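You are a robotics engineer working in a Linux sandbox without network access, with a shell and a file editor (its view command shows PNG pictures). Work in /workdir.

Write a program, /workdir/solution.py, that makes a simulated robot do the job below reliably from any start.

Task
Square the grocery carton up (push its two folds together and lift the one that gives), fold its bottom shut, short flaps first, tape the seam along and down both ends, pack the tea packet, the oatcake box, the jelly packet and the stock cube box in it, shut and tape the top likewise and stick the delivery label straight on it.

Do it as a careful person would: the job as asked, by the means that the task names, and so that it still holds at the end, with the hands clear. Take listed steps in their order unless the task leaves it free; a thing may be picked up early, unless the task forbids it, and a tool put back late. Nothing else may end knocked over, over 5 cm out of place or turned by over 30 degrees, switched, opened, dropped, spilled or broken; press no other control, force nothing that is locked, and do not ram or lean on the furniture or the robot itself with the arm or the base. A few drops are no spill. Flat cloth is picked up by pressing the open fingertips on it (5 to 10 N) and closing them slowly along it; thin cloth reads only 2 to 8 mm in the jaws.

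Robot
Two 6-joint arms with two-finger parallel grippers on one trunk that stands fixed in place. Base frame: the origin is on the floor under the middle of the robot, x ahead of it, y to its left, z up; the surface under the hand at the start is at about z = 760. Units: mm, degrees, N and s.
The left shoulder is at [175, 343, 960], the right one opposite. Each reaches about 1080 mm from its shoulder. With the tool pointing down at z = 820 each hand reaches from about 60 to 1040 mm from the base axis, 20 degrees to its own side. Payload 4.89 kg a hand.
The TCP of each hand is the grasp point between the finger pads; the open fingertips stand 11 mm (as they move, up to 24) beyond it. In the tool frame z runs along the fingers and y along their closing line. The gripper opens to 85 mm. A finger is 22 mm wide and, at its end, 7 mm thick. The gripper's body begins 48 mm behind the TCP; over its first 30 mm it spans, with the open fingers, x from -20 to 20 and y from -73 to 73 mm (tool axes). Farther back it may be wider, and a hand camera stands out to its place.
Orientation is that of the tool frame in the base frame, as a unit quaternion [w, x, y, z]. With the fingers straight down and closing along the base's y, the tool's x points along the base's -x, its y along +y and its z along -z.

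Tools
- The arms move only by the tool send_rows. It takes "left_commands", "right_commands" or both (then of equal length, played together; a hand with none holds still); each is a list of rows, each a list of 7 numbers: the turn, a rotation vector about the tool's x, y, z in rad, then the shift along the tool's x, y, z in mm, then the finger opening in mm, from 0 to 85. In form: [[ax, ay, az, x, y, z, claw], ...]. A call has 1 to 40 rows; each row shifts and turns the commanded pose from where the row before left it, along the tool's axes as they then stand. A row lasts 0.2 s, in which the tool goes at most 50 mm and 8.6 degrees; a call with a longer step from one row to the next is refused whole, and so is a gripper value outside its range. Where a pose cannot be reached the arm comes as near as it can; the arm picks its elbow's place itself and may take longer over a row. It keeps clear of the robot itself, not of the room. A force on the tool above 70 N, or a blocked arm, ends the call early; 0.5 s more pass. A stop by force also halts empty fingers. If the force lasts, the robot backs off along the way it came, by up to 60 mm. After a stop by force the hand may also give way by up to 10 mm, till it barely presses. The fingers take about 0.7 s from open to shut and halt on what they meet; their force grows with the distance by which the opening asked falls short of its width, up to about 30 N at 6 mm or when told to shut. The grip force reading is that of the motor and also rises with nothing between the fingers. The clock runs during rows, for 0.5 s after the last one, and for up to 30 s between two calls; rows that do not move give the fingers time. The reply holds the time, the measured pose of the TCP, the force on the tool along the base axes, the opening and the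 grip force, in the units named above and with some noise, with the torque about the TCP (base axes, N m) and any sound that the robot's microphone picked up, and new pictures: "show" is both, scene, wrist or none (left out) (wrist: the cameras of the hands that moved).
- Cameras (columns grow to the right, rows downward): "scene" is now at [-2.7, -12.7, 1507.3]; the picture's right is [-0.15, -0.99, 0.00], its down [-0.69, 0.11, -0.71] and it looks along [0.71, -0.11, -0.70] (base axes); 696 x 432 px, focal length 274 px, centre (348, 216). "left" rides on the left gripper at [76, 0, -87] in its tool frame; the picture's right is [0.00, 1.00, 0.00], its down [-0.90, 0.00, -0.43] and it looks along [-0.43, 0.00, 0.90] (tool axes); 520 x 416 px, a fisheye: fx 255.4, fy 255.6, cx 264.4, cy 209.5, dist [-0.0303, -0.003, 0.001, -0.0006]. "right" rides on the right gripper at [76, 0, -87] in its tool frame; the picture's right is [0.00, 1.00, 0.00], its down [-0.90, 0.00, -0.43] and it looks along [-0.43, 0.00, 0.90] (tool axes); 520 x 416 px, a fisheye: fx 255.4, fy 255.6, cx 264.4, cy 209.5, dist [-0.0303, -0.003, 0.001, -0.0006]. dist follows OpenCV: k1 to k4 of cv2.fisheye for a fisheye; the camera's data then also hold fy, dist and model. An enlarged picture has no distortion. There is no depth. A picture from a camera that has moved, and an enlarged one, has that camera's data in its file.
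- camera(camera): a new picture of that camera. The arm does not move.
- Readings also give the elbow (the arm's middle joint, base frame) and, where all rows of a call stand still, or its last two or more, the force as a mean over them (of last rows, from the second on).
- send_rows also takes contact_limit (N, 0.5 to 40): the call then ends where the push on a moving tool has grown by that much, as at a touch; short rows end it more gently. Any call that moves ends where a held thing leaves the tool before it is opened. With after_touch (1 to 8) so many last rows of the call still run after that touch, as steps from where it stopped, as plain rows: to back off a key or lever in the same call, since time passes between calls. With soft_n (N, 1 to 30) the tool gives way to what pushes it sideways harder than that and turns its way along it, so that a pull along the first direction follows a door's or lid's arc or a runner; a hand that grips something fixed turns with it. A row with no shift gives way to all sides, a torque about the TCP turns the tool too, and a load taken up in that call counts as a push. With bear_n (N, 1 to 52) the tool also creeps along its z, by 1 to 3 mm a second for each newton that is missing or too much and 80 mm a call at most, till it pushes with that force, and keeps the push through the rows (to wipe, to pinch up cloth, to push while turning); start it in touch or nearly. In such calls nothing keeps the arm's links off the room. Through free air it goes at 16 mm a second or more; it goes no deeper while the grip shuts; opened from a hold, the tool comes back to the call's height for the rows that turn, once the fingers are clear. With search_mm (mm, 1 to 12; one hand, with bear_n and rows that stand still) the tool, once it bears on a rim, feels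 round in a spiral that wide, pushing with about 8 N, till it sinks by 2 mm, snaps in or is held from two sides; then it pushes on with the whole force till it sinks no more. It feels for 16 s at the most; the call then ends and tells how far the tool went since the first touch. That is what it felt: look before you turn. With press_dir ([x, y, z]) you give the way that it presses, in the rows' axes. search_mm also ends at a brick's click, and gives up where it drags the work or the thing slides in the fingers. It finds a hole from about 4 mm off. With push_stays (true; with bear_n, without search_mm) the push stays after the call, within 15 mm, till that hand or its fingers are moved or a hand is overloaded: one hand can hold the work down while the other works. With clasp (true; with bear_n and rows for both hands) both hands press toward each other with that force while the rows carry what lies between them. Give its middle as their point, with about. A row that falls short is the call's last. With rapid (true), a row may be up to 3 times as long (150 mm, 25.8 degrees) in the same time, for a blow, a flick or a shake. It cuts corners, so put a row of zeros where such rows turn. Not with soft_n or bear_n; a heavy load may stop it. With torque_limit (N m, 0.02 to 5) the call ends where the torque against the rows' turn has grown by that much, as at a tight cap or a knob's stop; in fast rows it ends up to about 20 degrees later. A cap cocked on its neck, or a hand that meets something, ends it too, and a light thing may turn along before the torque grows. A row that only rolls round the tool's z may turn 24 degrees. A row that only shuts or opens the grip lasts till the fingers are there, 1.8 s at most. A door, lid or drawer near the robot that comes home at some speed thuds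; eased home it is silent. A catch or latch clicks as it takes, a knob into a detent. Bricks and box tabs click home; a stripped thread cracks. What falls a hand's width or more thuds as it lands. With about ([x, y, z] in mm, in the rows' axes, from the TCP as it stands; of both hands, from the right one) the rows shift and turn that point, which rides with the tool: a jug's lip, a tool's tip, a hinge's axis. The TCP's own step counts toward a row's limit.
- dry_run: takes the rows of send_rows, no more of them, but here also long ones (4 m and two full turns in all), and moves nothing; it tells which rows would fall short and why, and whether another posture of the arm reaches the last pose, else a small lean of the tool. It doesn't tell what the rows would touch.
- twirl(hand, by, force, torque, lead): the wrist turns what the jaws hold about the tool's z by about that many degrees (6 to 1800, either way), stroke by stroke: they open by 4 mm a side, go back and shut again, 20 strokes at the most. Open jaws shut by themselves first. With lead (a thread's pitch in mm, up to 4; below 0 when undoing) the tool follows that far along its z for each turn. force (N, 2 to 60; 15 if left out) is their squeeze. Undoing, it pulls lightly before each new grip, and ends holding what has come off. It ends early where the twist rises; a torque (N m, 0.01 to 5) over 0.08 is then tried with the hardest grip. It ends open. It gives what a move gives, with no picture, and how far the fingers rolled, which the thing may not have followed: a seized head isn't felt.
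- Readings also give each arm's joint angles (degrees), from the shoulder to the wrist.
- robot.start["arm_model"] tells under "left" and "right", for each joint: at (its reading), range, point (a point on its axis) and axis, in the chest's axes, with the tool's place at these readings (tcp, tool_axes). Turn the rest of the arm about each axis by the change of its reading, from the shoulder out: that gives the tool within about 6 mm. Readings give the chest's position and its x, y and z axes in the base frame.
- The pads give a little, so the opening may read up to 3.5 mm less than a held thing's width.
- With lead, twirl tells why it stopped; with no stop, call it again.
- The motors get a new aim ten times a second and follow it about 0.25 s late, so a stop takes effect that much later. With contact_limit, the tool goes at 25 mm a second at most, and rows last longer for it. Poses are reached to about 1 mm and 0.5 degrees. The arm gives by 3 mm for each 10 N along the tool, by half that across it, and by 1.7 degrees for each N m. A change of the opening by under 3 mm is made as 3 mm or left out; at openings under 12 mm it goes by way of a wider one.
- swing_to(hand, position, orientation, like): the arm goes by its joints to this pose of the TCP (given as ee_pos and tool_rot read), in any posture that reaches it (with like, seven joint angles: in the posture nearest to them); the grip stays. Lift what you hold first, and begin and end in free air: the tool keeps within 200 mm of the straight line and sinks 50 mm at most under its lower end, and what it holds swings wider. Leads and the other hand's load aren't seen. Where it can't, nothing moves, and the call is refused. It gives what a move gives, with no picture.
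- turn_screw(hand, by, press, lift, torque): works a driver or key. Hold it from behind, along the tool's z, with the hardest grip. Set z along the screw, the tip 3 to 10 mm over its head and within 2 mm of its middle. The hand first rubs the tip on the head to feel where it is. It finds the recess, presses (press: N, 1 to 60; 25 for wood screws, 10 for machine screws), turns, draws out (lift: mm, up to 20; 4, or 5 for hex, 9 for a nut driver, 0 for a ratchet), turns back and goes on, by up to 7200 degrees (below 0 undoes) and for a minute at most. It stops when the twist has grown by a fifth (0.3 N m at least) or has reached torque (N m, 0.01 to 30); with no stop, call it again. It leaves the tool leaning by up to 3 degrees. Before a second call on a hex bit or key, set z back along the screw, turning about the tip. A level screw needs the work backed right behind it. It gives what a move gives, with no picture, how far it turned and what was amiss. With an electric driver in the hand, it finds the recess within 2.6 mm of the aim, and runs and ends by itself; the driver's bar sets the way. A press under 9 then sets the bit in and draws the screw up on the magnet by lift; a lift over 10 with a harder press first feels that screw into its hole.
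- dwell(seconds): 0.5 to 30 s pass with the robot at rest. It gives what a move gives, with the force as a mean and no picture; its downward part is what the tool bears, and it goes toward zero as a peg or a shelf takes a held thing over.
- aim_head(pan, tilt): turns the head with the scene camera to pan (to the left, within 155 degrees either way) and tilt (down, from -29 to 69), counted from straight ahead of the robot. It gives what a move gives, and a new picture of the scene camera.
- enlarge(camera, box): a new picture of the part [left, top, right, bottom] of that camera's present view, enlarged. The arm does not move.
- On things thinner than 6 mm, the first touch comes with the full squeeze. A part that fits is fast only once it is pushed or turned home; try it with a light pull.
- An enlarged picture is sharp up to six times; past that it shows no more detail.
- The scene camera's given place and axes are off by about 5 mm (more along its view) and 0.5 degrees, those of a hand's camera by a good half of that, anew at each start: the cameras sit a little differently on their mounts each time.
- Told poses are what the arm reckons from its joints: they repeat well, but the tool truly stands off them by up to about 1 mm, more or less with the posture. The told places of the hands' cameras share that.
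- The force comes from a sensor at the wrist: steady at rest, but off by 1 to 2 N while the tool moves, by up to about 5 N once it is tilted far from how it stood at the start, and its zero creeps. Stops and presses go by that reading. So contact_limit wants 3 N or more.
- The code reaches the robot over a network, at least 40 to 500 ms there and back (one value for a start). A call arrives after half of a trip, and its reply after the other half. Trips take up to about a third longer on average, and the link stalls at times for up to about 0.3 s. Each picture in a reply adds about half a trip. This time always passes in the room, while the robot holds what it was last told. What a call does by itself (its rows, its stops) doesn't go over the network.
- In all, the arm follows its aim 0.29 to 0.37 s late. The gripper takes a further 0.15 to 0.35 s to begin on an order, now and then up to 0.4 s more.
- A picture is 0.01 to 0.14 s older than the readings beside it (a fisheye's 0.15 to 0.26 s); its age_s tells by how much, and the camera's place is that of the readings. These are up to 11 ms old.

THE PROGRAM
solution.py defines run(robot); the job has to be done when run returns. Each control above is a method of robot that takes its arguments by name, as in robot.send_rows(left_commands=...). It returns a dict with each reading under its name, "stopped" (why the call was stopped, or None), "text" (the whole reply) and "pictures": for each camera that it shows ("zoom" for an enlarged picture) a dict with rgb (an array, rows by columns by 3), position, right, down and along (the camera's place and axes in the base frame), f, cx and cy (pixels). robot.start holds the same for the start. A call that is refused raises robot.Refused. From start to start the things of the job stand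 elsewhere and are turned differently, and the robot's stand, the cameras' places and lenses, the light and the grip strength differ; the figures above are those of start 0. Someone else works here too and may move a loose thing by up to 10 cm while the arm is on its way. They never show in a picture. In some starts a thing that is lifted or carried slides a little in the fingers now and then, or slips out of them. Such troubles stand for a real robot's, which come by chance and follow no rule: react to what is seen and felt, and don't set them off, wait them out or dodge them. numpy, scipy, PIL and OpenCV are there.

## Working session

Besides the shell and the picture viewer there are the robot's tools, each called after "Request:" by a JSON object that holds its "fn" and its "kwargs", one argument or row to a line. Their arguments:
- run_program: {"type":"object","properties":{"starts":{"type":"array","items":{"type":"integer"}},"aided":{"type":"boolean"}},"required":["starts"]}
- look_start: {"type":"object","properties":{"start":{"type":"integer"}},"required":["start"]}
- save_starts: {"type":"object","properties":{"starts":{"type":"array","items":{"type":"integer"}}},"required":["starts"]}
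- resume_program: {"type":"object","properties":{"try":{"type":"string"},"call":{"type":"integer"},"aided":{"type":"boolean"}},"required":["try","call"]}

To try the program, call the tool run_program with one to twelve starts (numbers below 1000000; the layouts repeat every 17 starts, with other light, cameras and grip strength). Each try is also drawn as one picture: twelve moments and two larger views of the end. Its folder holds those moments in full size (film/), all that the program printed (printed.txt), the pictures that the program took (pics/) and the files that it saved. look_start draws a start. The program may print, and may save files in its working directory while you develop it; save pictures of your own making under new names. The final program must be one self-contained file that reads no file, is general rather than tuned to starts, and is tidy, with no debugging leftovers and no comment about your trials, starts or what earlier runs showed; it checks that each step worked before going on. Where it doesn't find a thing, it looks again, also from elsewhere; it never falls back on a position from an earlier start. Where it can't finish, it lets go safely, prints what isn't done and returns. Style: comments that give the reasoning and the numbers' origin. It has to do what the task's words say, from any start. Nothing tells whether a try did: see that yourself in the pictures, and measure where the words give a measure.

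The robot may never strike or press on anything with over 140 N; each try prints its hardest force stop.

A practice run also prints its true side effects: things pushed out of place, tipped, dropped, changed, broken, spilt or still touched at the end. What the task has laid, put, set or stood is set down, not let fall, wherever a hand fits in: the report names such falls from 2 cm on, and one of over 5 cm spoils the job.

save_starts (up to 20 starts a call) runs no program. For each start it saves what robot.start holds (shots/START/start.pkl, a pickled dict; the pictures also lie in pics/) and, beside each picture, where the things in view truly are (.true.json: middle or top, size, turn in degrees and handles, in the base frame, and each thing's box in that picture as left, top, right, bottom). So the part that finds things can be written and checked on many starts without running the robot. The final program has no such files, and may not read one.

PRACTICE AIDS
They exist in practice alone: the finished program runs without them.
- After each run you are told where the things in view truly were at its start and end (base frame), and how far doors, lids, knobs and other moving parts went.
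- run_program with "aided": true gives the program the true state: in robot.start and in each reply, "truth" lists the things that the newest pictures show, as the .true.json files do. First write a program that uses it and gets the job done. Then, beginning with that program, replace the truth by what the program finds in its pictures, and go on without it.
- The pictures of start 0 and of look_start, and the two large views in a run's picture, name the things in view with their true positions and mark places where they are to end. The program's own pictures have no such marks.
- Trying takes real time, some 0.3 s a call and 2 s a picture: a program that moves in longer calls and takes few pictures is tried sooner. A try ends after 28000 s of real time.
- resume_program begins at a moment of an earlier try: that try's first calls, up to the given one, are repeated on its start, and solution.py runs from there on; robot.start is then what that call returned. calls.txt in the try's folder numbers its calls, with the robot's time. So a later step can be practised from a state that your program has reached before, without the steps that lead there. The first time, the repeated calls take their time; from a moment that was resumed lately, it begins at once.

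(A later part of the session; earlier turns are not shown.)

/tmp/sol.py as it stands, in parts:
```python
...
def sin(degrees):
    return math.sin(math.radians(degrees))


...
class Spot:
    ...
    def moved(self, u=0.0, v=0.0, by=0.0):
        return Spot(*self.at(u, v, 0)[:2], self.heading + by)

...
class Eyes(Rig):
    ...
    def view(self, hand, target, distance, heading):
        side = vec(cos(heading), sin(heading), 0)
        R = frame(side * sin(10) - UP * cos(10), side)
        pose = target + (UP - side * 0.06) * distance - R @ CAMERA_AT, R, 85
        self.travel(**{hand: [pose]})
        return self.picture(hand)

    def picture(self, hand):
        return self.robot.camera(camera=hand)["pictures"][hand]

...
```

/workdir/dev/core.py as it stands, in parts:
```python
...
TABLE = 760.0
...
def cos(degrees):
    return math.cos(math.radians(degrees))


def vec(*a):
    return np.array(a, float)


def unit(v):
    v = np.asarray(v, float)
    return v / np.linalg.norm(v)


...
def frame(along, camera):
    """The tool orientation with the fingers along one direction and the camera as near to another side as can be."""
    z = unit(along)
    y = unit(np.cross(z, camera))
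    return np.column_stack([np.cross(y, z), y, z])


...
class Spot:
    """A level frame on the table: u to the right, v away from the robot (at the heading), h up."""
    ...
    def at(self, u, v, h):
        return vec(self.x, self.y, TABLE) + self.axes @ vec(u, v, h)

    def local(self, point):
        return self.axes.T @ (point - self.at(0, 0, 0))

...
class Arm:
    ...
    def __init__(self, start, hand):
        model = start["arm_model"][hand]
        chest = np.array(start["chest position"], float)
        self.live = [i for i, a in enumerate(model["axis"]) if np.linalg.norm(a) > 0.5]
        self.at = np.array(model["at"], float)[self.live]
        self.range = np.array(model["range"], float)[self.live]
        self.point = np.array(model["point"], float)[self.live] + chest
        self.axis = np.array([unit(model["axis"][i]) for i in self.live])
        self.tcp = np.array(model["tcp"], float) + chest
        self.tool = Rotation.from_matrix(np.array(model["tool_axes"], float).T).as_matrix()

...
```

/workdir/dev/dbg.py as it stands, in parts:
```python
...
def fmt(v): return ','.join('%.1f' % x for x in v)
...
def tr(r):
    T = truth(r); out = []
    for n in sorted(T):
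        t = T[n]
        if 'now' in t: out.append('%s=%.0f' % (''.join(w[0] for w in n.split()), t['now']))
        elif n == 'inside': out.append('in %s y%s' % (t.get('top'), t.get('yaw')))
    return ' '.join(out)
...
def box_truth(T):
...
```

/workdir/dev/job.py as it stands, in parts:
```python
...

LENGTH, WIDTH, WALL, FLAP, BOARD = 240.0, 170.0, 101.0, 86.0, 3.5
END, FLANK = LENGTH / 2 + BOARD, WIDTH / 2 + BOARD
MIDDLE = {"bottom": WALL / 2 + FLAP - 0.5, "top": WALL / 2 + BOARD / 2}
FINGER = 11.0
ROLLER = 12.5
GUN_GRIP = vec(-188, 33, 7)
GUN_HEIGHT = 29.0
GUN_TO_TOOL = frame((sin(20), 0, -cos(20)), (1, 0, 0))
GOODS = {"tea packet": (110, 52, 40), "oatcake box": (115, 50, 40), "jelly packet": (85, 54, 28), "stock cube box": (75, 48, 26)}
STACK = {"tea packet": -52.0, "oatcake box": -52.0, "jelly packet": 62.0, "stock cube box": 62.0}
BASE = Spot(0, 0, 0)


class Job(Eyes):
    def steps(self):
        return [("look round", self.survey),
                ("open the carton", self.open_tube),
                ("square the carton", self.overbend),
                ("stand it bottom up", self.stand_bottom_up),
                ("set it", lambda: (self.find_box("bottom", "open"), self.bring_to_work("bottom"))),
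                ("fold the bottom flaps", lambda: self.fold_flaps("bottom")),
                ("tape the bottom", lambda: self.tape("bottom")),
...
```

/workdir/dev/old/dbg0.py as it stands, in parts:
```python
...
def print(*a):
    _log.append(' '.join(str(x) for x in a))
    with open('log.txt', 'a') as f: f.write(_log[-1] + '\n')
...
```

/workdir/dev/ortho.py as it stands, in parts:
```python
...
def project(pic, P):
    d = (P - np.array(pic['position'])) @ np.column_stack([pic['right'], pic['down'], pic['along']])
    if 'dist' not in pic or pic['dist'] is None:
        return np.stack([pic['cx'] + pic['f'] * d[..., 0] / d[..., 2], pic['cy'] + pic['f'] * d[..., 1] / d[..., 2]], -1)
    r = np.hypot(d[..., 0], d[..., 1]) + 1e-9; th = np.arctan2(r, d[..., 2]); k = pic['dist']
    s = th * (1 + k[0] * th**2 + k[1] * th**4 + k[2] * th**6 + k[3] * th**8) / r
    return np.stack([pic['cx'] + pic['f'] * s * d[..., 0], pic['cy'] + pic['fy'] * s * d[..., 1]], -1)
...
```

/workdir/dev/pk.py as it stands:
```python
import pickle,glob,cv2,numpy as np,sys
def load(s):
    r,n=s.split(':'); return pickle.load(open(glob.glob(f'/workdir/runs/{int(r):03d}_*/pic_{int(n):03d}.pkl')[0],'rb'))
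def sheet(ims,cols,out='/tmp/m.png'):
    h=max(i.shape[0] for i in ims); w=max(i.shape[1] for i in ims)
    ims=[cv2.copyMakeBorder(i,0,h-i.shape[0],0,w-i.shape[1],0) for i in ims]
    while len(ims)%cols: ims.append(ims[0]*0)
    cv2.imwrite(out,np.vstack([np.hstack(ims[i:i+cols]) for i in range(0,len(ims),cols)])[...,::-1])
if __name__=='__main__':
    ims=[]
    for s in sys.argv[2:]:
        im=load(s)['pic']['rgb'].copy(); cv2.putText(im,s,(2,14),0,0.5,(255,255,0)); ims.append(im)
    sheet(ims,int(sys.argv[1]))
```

View /tmp/m.png

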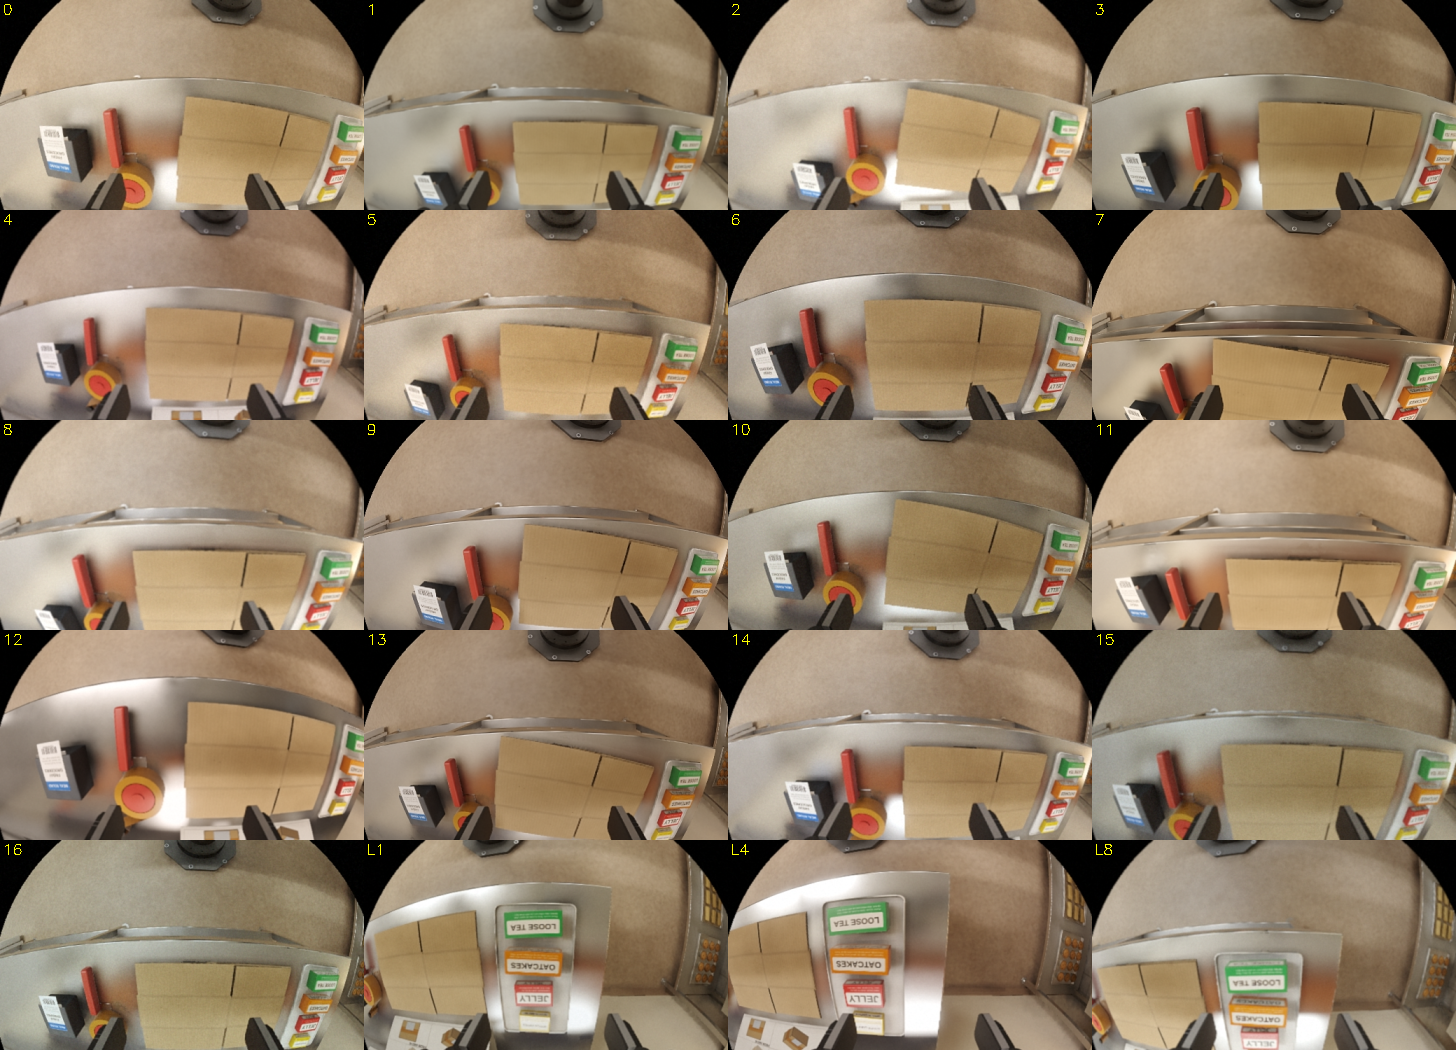

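```bash
cd /workdir/dev; cat > /tmp/w.py <<'E'
import sys; sys.path.insert(0,'/workdir/dev')
from pk import *; from ortho import project
exec(open('/workdir/dev/core.py').read())
def orth(pic,c,h,U,V,k=4,grid=10):
    u,v=np.meshgrid(np.arange(U[0],U[1],1/k),np.arange(V[1],V[0],-1/k))
    P=c.at(0,0,h)+u[...,None]*c.U+v[...,None]*c.V
    uv=project(pic,P).astype(np.float32); im=cv2.remap(pic['rgb'],uv[...,0],uv[...,1],cv2.INTER_CUBIC)
    for a in range(U[0]//grid*grid,U[1],grid):
        for b in range(V[0]//grid*grid,V[1],grid): cv2.circle(im,(int((a-U[0])*k),int((V[1]-b)*k)),3 if a==b==0 else 2 if a%(5*grid)==0 and b%(5*grid)==0 else 1,(0,0,255),-1)
    return im
if __name__=='__main__':
  ims=[]
  for s,n in (('38:190','tea packet'),('38:206','oatcake box'),('39:221','jelly packet'),('39:237','stock cube box')):
    d=load(s); t=d['truth'][n]; c=Spot(*t['centre'][:2],t['yaw']+90); im=orth(d['pic'],c,t['foot_top_z'][1]-760,(-75,75),(-45,45)); ims.append(im)
    hsv=cv2.cvtColor(im[260:270,150:450].astype(np.float32)/255,cv2.COLOR_RGB2HSV); print(n,np.median(hsv.reshape(-1,3),0))
  sheet(ims,2)
E
python3 /tmp/w.py; cp /tmp/w.py orth.py
```

```text
tea packet [124.           0.48407635   0.6117647 ]
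oatcake box [32.542366    0.6355555   0.87058824]
jelly packet [6.521738  0.7780192 0.8862745]
stock cube box [43.561623    0.30737698  0.94509804]
```

View /tmp/m.png

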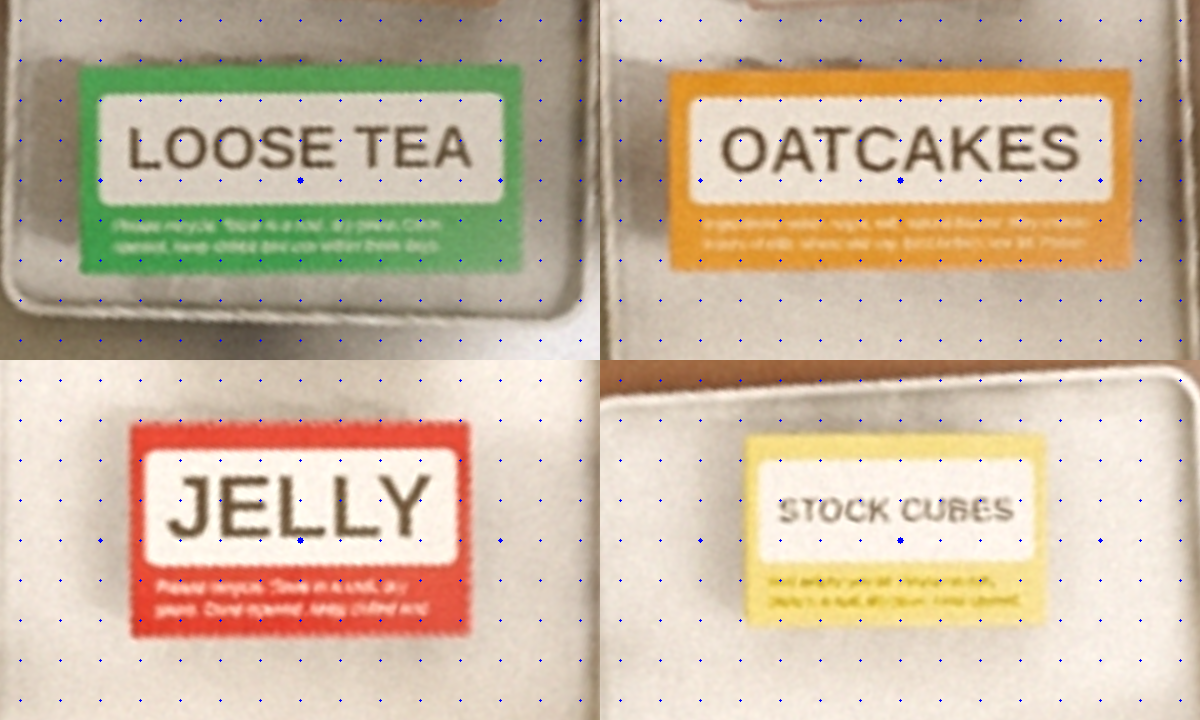

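```bash
cd /workdir/dev; cat > /tmp/w.py <<'E'
import sys; sys.path.insert(0,'/workdir/dev')
from orth import *
exec(open('dbg.py').read().split('class Truth')[0])
def tube(T):
    i=T['inside']; c=Spot(*i['top'][:2],i['yaw']+90).moved(v=44.3); return c,(T['left wall']['now'] if 'left wall' in T else 180-T['back wall']['now'])
ims=[]
d=load('33:6'); c,s=tube(d['truth']); print(c,s,d['truth']['grocery carton'] if 'grocery carton' in d['truth'] else ''); ims.append(orth(d['pic'],c,10,(-150,320),(-160,160),1.6))
d=load('33:30'); c,s=tube(d['truth']); print(c,s); ims.append(orth(d['pic'],c,170*sin(s)+7,(-150,320),(-160,160),1.6))
d=load('33:43'); c,s=tube(d['truth']); print(c,s); ims.append(orth(d['pic'],c,170*sin(s)+7,(-150,320),(-160,160),1.6))
d=load('38:97'); t=d['truth']['red tape gun']; print(t); g=Spot(*t['handles'][0][:2],t['yaw']).moved(u=33,v=236); ims.append(orth(d['pic'],g,54,(-160,80),(-310,30),1.5))
sheet(ims,2)
E
python3 /tmp/w.py
```

```text
(750.1, 14.4, -6.0 deg) 2.0 {'name': 'grocery carton', 'centre': [750.0, 15.0, 762.0], 'size': [240.0, 101.0, 4.0], 'yaw': -96.0, 'tilt': 0, 'foot_top_z': [760.0, 763.0]}
(741.1, -78.6, -6.0 deg) 35.7
(743.2, -72.1, -4.0 deg) 84.0
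{'name': 'red tape gun', 'centre': [758.0, -397.0, 789.0], 'size': [307.0, 125.0, 58.0], 'yaw': -1.0, 'tilt': 0, 'foot_top_z': [760.0, 818.0], 'handles': [[664.0, -414.0, 789.0]]}
```

View /tmp/m.png

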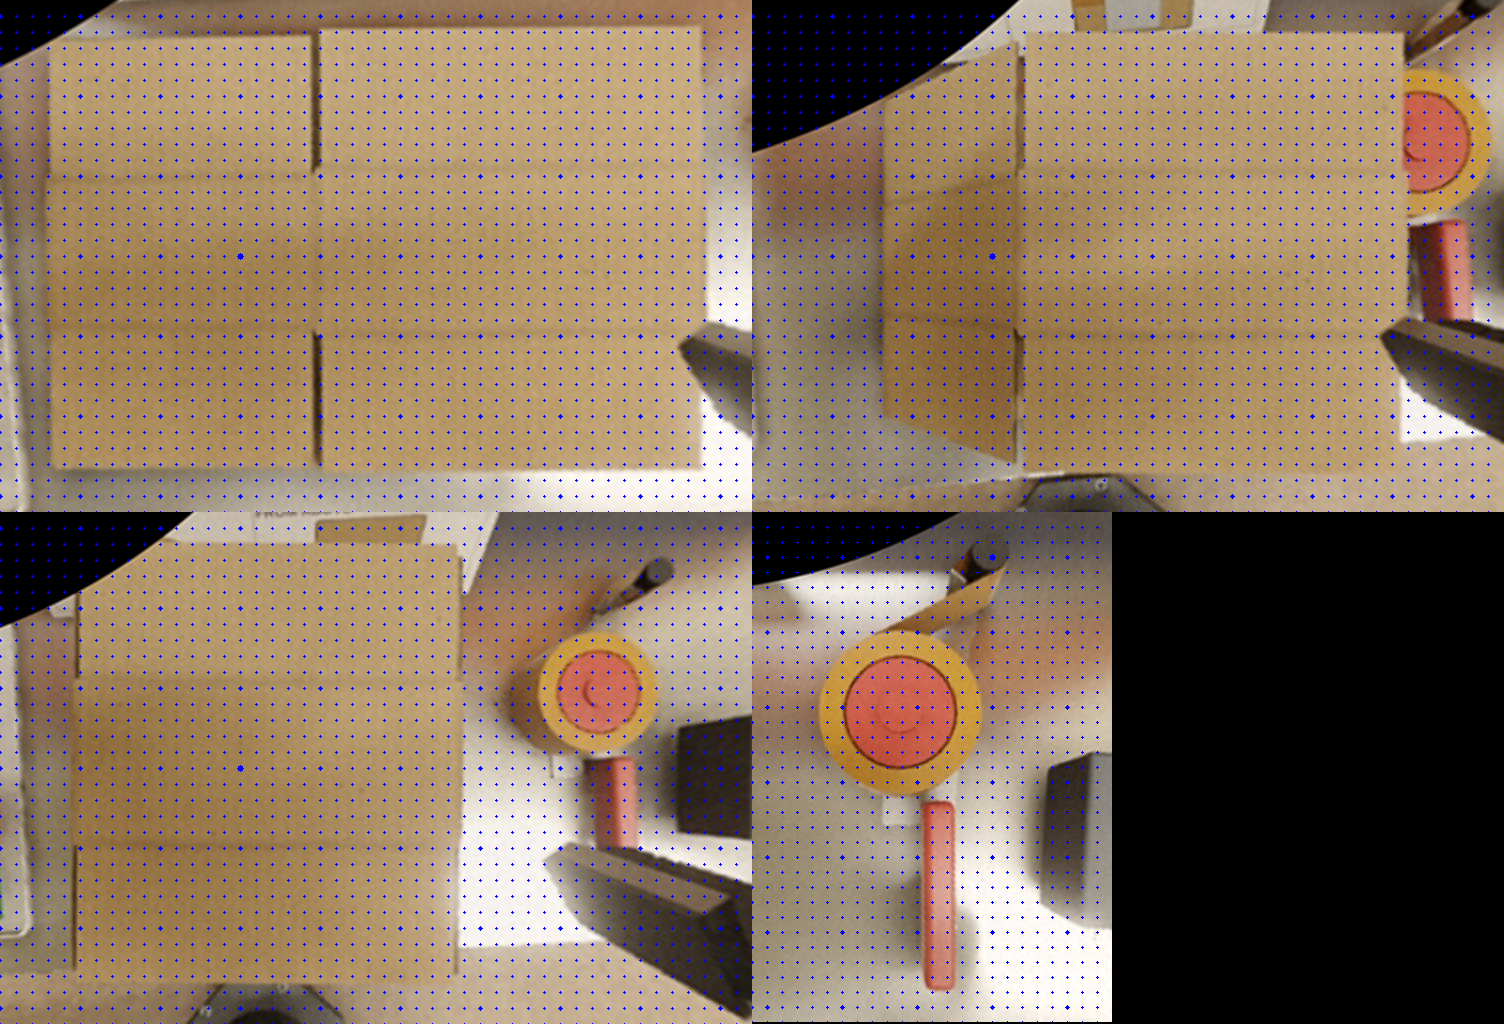

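```bash
cd /workdir/dev; cat > sizes.py <<'E'


# ---------------------------------------------------------------- the things (mm)

# The carton: inside length and width, height of a wall, depth of a flap, thickness of the board.
LENGTH, WIDTH, WALL, FLAP, BOARD = 240.0, 170.0, 101.0, 86.0, 3.5
END, FLANK = LENGTH / 2 + BOARD, WIDTH / 2 + BOARD
# How high the middle of the walls is while the bottom (it stands on its open top flaps) or the top faces up.
MIDDLE = {"bottom": WALL / 2 + FLAP - 0.5, "top": WALL / 2 + BOARD / 2}
RIM = {end: middle + WALL / 2 for end, middle in MIDDLE.items()}
TRAY_FLOOR = 4.0
GOODS = {"tea packet": (110, 52, 40), "oatcake box": (115, 50, 40), "jelly packet": (85, 54, 28), "stock cube box": (75, 48, 26)}
LABEL, FEEDER = (76.0, 114.0), 75.0
# The tape gun, from the middle of its roller: towards the nose, towards the roll, and up as it lies on its side.
ROLLER, GUN_HEIGHT = 12.5, 29.0
HUB, HUB_RADIUS, ROLL_RADIUS = vec(-106, 61, 26), 37.0, 54.0
HANDLE = vec(-230, 34, 16)
E
cat > sight.py <<'E'


# ---------------------------------------------------------------- finding things in a picture

# Hue (middle and half width, degrees), then the ranges of saturation and brightness. They are wide, since light
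# and colour cast vary: colour only tells things apart, edges place them.
COLOURS = {"board": (33, 16, (0.28, 0.9), (0.1, 1)),
           "red": (2, 14, (0.4, 1), (0.25, 1)),
           "tape": (38, 12, (0.55, 1), (0.25, 1)),
           "blue": (212, 25, (0.25, 1), (0.2, 1)),
           "white": (0, 180, (0, 0.25), (0.5, 1)),
           "dark": (0, 180, (0, 0.35), (0, 0.5)),
           "tea packet": (125, 35, (0.25, 1), (0.2, 1)),
           "oatcake box": (32, 11, (0.55, 1), (0.45, 1)),
           "jelly packet": (4, 13, (0.45, 1), (0.35, 1)),
           "stock cube box": (52, 11, (0.22, 0.8), (0.55, 1))}
DIRECTIONS = 12


def line(a, b, count=12):
    """Marks along an edge: rows of place, direction and kind (-1 for an edge, else the number of a colour)."""
    a, b = vec(*a), vec(*b)
    return np.array([[*(a + (b - a) * (i + 0.5) / count), *unit(b - a), -1] for i in range(count)])


def outline(u0, u1, v0, v1, h, count=12):
    corners = [(u0, v0, h), (u1, v0, h), (u1, v1, h), (u0, v1, h)]
    return np.vstack([line(corners[i - 1], corners[i], count) for i in range(4)])


def circle(u, v, h, radius, count=24):
    return np.array([[u + radius * cos(a), v + radius * sin(a), h, -sin(a), cos(a), 0, -1] for a in np.arange(count) * 360 / count])


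def painted(colour, marks):
    """The same marks, asking for a colour there and not for an edge."""
    return np.column_stack([marks[:, :6], np.full(len(marks), list(COLOURS).index(colour))])


def likeness(hsv, colour):
    hue, spread, *ranges = COLOURS[colour]
    like = np.clip((spread + 4 - np.abs((hsv[..., 0] - hue + 180) % 360 - 180)) / 8, 0, 1) if spread < 180 else 1.0
    for channel, (low, high) in zip((1, 2), ranges):
        like = like * np.clip(1 + np.minimum(hsv[..., channel] - low, high - hsv[..., channel]) / 0.08, 0, 1)
    return like


class Photo:
    """A hand camera's picture with its fisheye model."""

    FINGERS, CIRCLE = 240, 255  # open fingers hide the rows below this; the lens's image ends at this radius (px)

    def __init__(self, picture, offset):
        self.rgb, self.lens = picture["rgb"], picture["dist"]
        self.eye = np.array(picture["position"], float) + offset
        self.axes = np.column_stack([picture["right"], picture["down"], picture["along"]])
        self.centre, self.focal = vec(picture["cx"], picture["cy"]), vec(picture["f"], picture["fy"])

    def pixels(self, points):
        ray = (points - self.eye) @ self.axes
        aside = np.hypot(ray[..., 0], ray[..., 1]) + 1e-9
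        angle = np.arctan2(aside, ray[..., 2])
        bent = angle * np.polyval([*self.lens[::-1], 1], angle ** 2)
        return self.centre + self.focal * ray[..., :2] * (bent / aside)[..., None]

    def sample(self, points):
        """The colours at an array of points, and which of them are in clear view."""
        at = self.pixels(points).astype(np.float32)
        seen = (at[..., 1] > 2) & (at[..., 1] < self.FINGERS) & (np.linalg.norm(at - self.centre, axis=-1) < self.CIRCLE)
        return cv2.remap(self.rgb.astype(np.float32) / 255, at, None, cv2.INTER_LINEAR, borderMode=cv2.BORDER_REPLICATE), seen


class Plan:
    """A photo redrawn as if the camera looked straight down, where moving a thing on the table only shifts its marks.

    It holds one map for each direction of an edge and one for each colour, all from 0 to 1.
    """

    FOCAL, HALF, UNSEEN = 330.0, 400, 0.3

    def __init__(self, photo):
        self.eye = photo.eye
        x, y = np.meshgrid(*[np.arange(-self.HALF, self.HALF + 1) / self.FOCAL] * 2)
        rgb, seen = photo.sample(self.eye + np.dstack([x, y, -np.ones_like(x)]))
        self.seen = cv2.erode(seen.astype(np.uint8), np.ones((7, 7)), borderValue=0) > 0
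        # Shade changes lightness but hardly the tint, so the tint counts double.
        lab = cv2.cvtColor(rgb, cv2.COLOR_RGB2Lab) * np.float32([1, 2, 2])
        x, y = np.meshgrid(*[np.arange(-9.0, 10)] * 2)
        maps = []
        for angle in np.arange(DIRECTIONS) * 180 / DIRECTIONS:
            along, across = x * cos(angle) + y * sin(angle), y * cos(angle) - x * sin(angle)
            kernel = across * np.exp(-(along / 4) ** 2 / 2 - (across / 1.3) ** 2 / 2)
            step = np.linalg.norm(cv2.filter2D(lab, -1, kernel * 2 / np.abs(kernel).sum()), axis=2)
            # A faint edge (a step of 6) counts half as much as the strongest, so that no single one decides.
            maps.append(step / (step + 6))
        hsv = cv2.cvtColor(cv2.GaussianBlur(rgb, (0, 0), 1.5), cv2.COLOR_RGB2HSV)
        maps += [likeness(hsv, colour) for colour in COLOURS]
        self.sharp = np.where(self.seen, np.array(maps, np.float32), np.float32(self.UNSEEN))
        self.broad = np.array([cv2.dilate(m, np.ones((5, 5))) for m in self.sharp[:DIRECTIONS]] + list(self.sharp[DIRECTIONS:]))

    def lookup(self, marks, spot, shifts):
        """Map, row and column of each mark, for each shift of the spot along the base's x and y."""
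        ray = spot.at(0, 0, 0) + marks[:, :3] @ spot.axes.T - self.eye
        way = marks[:, 3:6] @ spot.axes.T
        scale = self.FOCAL / np.maximum(-ray[:, 2], 20)
        flat = way[:, :2] + ray[:, :2] * (way[:, 2] * scale / self.FOCAL)[:, None]
        direction = np.rint(np.arctan2(flat[:, 1], flat[:, 0]) / math.pi * DIRECTIONS).astype(int) % DIRECTIONS
        column, row = (np.clip(np.rint((ray[:, i] + shifts[:, None]) * scale).astype(int) + self.HALF, 0, 2 * self.HALF) for i in (0, 1))
        return np.where(marks[:, 6] < 0, direction, DIRECTIONS + marks[:, 6].astype(int)), row[:, None], column[None]

    def search(self, maps, parts, guess, reach, step, swing, spin):
        """The best place on a grid for each heading, best first. Each part of a thing takes the shape that suits it best."""
        shifts, found = np.arange(-math.ceil(reach / step), math.ceil(reach / step) + 1) * step, []
        for by in np.arange(-math.ceil(swing / spin), math.ceil(swing / spin) + 1) * spin:
            spot = guess.moved(by=by)
            scores = [np.array([maps[self.lookup(marks, spot, shifts)].sum(-1) for marks in part.values()]) for part in parts]
            total = sum(score.max(0) for score in scores)
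            row, column = np.unravel_index(total.argmax(), total.shape)
            shapes = [list(part)[score[:, row, column].argmax()] for part, score in zip(parts, scores)]
            found.append((total.max(), Spot(spot.x + shifts[column], spot.y + shifts[row], spot.heading), shapes))
        return sorted(found, key=lambda f: -f[0])

    def fit(self, parts, guess, reach, swing):
        """Where a thing (a list of parts, each a dict of shapes) lies near a guess: its spot, its parts' shapes, and
        how well its edges and its colours show there."""
        marks = np.vstack([next(iter(part.values())) for part in parts])
        # The first grid is as coarse as the broad maps allow: five pixels, also at the thing's far corners.
        step = 5 * (self.eye[2] - TABLE - marks[:, 2].max()) / self.FOCAL
        spin = math.degrees(1.5 * step / np.abs(marks[:, :2]).max())
        few = [dict(list(part.items())[::3]) for part in parts]
        rough = self.search(self.broad, few, guess, reach, step, swing, spin)[:4]
        best = max((self.search(self.sharp, parts, f[1], 1.5 * step, step / 4, spin, spin / 3)[0] for f in rough), key=lambda f: f[0])
        _, spot, shapes = self.search(self.sharp, parts, best[1], step / 3, step / 12, spin / 3, spin / 12)[0]
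        marks = np.vstack([part[shape] for part, shape in zip(parts, shapes)])
        index = self.lookup(marks, spot, np.zeros(1))
        value, seen, edge = self.sharp[index].ravel(), self.seen[index[1:]].ravel(), marks[:, 6] < 0
        if min(seen[edge].mean(), seen[~edge].mean()) < 0.5:
            return spot, shapes, 0.0, 0.0
        return spot, shapes, float(value[edge & seen].mean()), float(value[~edge & seen].mean())


# ---------------------------------------------------------------- what the things look like from above

def lying_carton(skews):
    """The open-ended tube on its front wall, with its end walls at one of these angles; 2 degrees is flat."""
    def shape(skew):
        left, high, far = WIDTH * cos(skew) - LENGTH / 2, WIDTH * sin(skew) + 2 * BOARD, WALL / 2 + FLAP
        foot, right = -LENGTH / 2 - BOARD * sin(skew), left + LENGTH
        marks = [line((right - 1, -far, high), (right - 1, far, high), 20), line((foot, -far, BOARD), (foot, far, BOARD), 20),
                 painted("board", outline(left + 12, right - 12, 12 - far, far - 12, high, 6))]
        for s in (-1, 1):
            marks += [line((left, s * far, high), (right, s * far, high), 16),
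                      line((foot, s * (far - 2), 2 * BOARD), (left, s * (far - 2), high), 8),
                      line((left, s * WALL / 2, high), (left, s * far, high), 5)]
        return np.vstack(marks)

    return [{skew: shape(skew) for skew in skews}]


def standing_carton(end, angles):
    """The carton with this end up and its two long flaps at some of these angles; 0 is upright, 90 shut."""
    rim, half = RIM[end], LENGTH / 2 - 2

    def long_flap(s, angle):
        up, normal = vec(0, -s * sin(angle), cos(angle)), vec(0, s * cos(angle), sin(angle))
        crease = vec(0, s * (FLANK - BOARD / 2), rim)
        tip, across = crease + up * FLAP, vec(half, 0, 0)
        marks = [line(tip + normal * k - across, tip + normal * k + across) for k in (-BOARD / 2, BOARD / 2)]
        marks.append(painted("board", line(crease + up * 70 - across * 0.8, crease + up * 70 + across * 0.8, 8)))
        if min(angles) > 20:
            crease, tip = crease + normal * BOARD / 2, tip + normal * BOARD / 2
            marks += [line(crease - across, crease + across, 16)] + [line(crease + k * across, tip + k * across, 10) for k in (-1, 1)]
        return np.vstack(marks)

    def short_flap(s, angle):
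        u, h = s * (END - BOARD / 2 - FLAP * sin(angle)), rim - BOARD + FLAP * cos(angle)
        return np.vstack([line((u + k, 4 - FLANK, h), (u + k, FLANK - 4, h)) for k in (-BOARD / 2, BOARD / 2)])

    parts = [{angle: long_flap(s, angle) for angle in angles} for s in (-1, 1)]
    if min(angles) <= 20:
        parts += [{angle: short_flap(s, angle) for angle in angles} for s in (-1, 1)]
    return parts


def packet(name, floor):
    """One of the goods, face up: a coloured top with a white name panel."""
    long, wide, high = GOODS[name]
    u, v, h = long / 2, wide / 2, floor + high
    return [{0: np.vstack([outline(-u, u, -v, v, h, 10), outline(-0.92 * u, 0.92 * u, -0.33 * v, 0.74 * v, h, 6),
                           *[painted(name, line((-0.9 * u, k * v, h), (0.9 * u, k * v, h), 8)) for k in (-0.88, -0.42, 0.87)],
                           *[painted("white", line((-0.8 * u, k * v, h), (0.8 * u, k * v, h), 4)) for k in (-0.2, 0.62)]])}]


def tape_gun():
    """The gun on its side, about the middle of its handle: a red hub in the roll of tape, and the red handle."""
    u, v, h = HANDLE[1] - HUB[1], HUB[0] - HANDLE[0], GUN_HEIGHT + HUB[2]
    top = GUN_HEIGHT + HANDLE[2]
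    return [{0: np.vstack([circle(u, v, h, HUB_RADIUS), circle(u, v, h, ROLL_RADIUS), painted("red", circle(u, v, h, 28, 10)),
                           painted("tape", circle(u, v, h, 46, 10)), painted("red", line((0, -55, top), (0, 55, top))),
                           *[line((k, -60, top - 3), (k, 60, top - 3), 14) for k in (-10.5, 10.5)]])}]


def label(h):
    """The label lying flat, its blue heading towards +v."""
    u, v = LABEL[0] / 2, LABEL[1] / 2
    return [{0: np.vstack([outline(-u, u, -v, v, h), line((-u, 34, h), (u, 34, h)),
                           *[painted("blue", line((-u, k, h), (u, k, h), 6)) for k in (38, 53)],
                           *[painted("white", line((k, -50, h), (k, 28, h), 6)) for k in (3 - u, u - 3)]])}]
E
python3 - <<'E'
s=open('job.py').read()
a=s.index("LENGTH, WIDTH, WALL"); b=s.index("class Job")
s=s[:a]+'''FINGER = 11.0
GUN_GRIP = vec(-188, 33, 7)
GUN_TO_TOOL = frame((sin(20), 0, -cos(20)), (1, 0, 0))
STACK = {"tea packet": -52.0, "oatcake box": -52.0, "jelly packet": 62.0, "stock cube box": 62.0}
BASE = Spot(0, 0, 0)


'''+s[b:]
open('job.py','w').write(s)
E
cat > t1.py <<'E'
import sys,time; sys.path.insert(0,'/workdir/dev')
from pk import *
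for f in ('core.py','sizes.py','sight.py'): exec(open('/workdir/dev/'+f).read())
exec(open('/workdir/dev/dbg.py').read().split('class Truth')[0])
def tube(T):
    i=T['inside']; c=Spot(*i['top'][:2],i['yaw']+90).moved(v=44.3); return c,(T['left wall']['now'] if 'left wall' in T else 180-T['back wall']['now'])
def draw(photo,parts,r):
    im=cv2.resize(photo.rgb[:270],None,fx=1.5,fy=1.5); spot,shapes=r[:2]
    m=np.vstack([p[s] for p,s in zip(parts,shapes)]); uv=photo.pixels(spot.at(0,0,0)+m[:,:3]@spot.axes.T)
    for (x,y),k in zip(uv,m[:,6]): cv2.circle(im,(int(x*1.5+.75),int(y*1.5+.75)),1,(0,0,255) if k<0 else (0,255,0),-1)
    return im
if __name__=='__main__':
  ims=[]; rng=np.random.default_rng(0)
  def test(s,parts,true,reach=110,swing=25,note=''):
    d=load(s); ph=Photo(d['pic'],0); t0=time.time(); P=Plan(ph); t1=time.time()
    g=Spot(true.x+rng.uniform(-70,70),true.y+rng.uniform(-70,70),true.heading+rng.uniform(-15,15))
    r=P.fit(parts,g,reach,swing); print(s,note,'err',fmt(true.local(r[0].at(0,0,0))[:2]),'%.1f'%(r[0].heading-true.heading),r[1],'q %.2f %.2f'%r[2:],'t %.1f %.1f'%(t1-t0,time.time()-t1)); ims.append(draw(ph,parts,r))
  for s,sk in (('33:6',[2]),('33:30',range(20,56)),('33:43',range(70,96))):
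    c,k=tube(load(s)['truth']); test(s,lying_carton(sk),c,note=k)
  for s,e,a in (('33:57','bottom',range(-6,10)),('38:94','bottom',range(30,71)),('38:159','bottom',[90]),('39:234','top',range(-6,10)),('40:286','top',range(30,71))):
    T=load(s)['truth']; test(s,standing_carton(e,a),box_truth(T),note=tr(dict(truth=[{**v,'name':k} for k,v in T.items() if 'flap' in k])))
  for s in ('33:3',):
    for n in GOODS: t=load(s)['truth'][n]; test(s,packet(n,4),Spot(*t['centre'][:2],t['yaw']+90),150,90,n)
  t=load('38:97')['truth']['red tape gun']; test('38:97',tape_gun(),Spot(*t['handles'][0][:2],t['yaw']).moved(u=-1,v=6))
  t=load('41:374')['truth']['delivery label']; test('41:374',label(75),Spot(*t['centre'][:2],t['yaw']+90))
  sheet([ims[i] for i in (0,1,2,3,4,5,11,12)],2)
E
python3 t1.py
```

```text
33:6 2.0 err -2.3,2.9 0.8 [2] q 0.72 1.00 t 1.2 0.1
33:30 35.7 err -0.3,2.1 -0.0 [37] q 0.71 1.00 t 1.0 0.6
33:43 84.0 err 18.7,3.8 -0.2 [90] q 0.48 0.99 t 0.9 0.4
33:57 bbf=0 fbf=0 ftf=0 lbf=-0 ltf=0 rbf=-0 err -6.9,6.1 0.1 [-3, -1, 2, -6] q 0.73 1.00 t 1.0 0.7
38:94 bbf=44 fbf=52 ftf=2 lbf=88 ltf=0 rbf=88 err -0.8,1.9 0.5 [53, 43] q 0.67 1.00 t 1.0 3.5
38:159 bbf=90 fbf=90 ftf=-0 lbf=90 ltf=0 rbf=90 err 0.2,27.3 0.5 [90, 90] q 0.50 1.00 t 1.0 0.1
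39:234 bbf=90 btf=1 ftf=0 lbf=90 ltf=0 rbf=90 rtf=0 err 2.9,-0.9 0.7 [3, -3, -4, 1] q 0.70 1.00 t 1.0 0.7
40:286 bbf=90 btf=52 ftf=45 lbf=90 ltf=88 rbf=90 rtf=88 err -1.9,2.2 0.2 [52, 44] q 0.70 1.00 t 1.0 3.8
33:3 tea packet err -1.1,1.4 -1.4 [0] q 0.87 0.96 t 1.0 0.0
33:3 oatcake box err -0.8,2.3 -0.7 [0] q 0.87 0.39 t 0.9 0.0
33:3 jelly packet err -1.1,2.5 -0.9 [0] q 0.90 1.00 t 1.0 0.0
33:3 stock cube box err -1.9,2.3 -0.5 [0] q 0.76 0.80 t 0.9 0.0
38:97  err -0.3,2.5 0.2 [0] q 0.88 0.86 t 1.0 0.1
41:374  err -0.5,3.1 -0.8 [0] q 0.70 1.00 t 0.9 0.0
```

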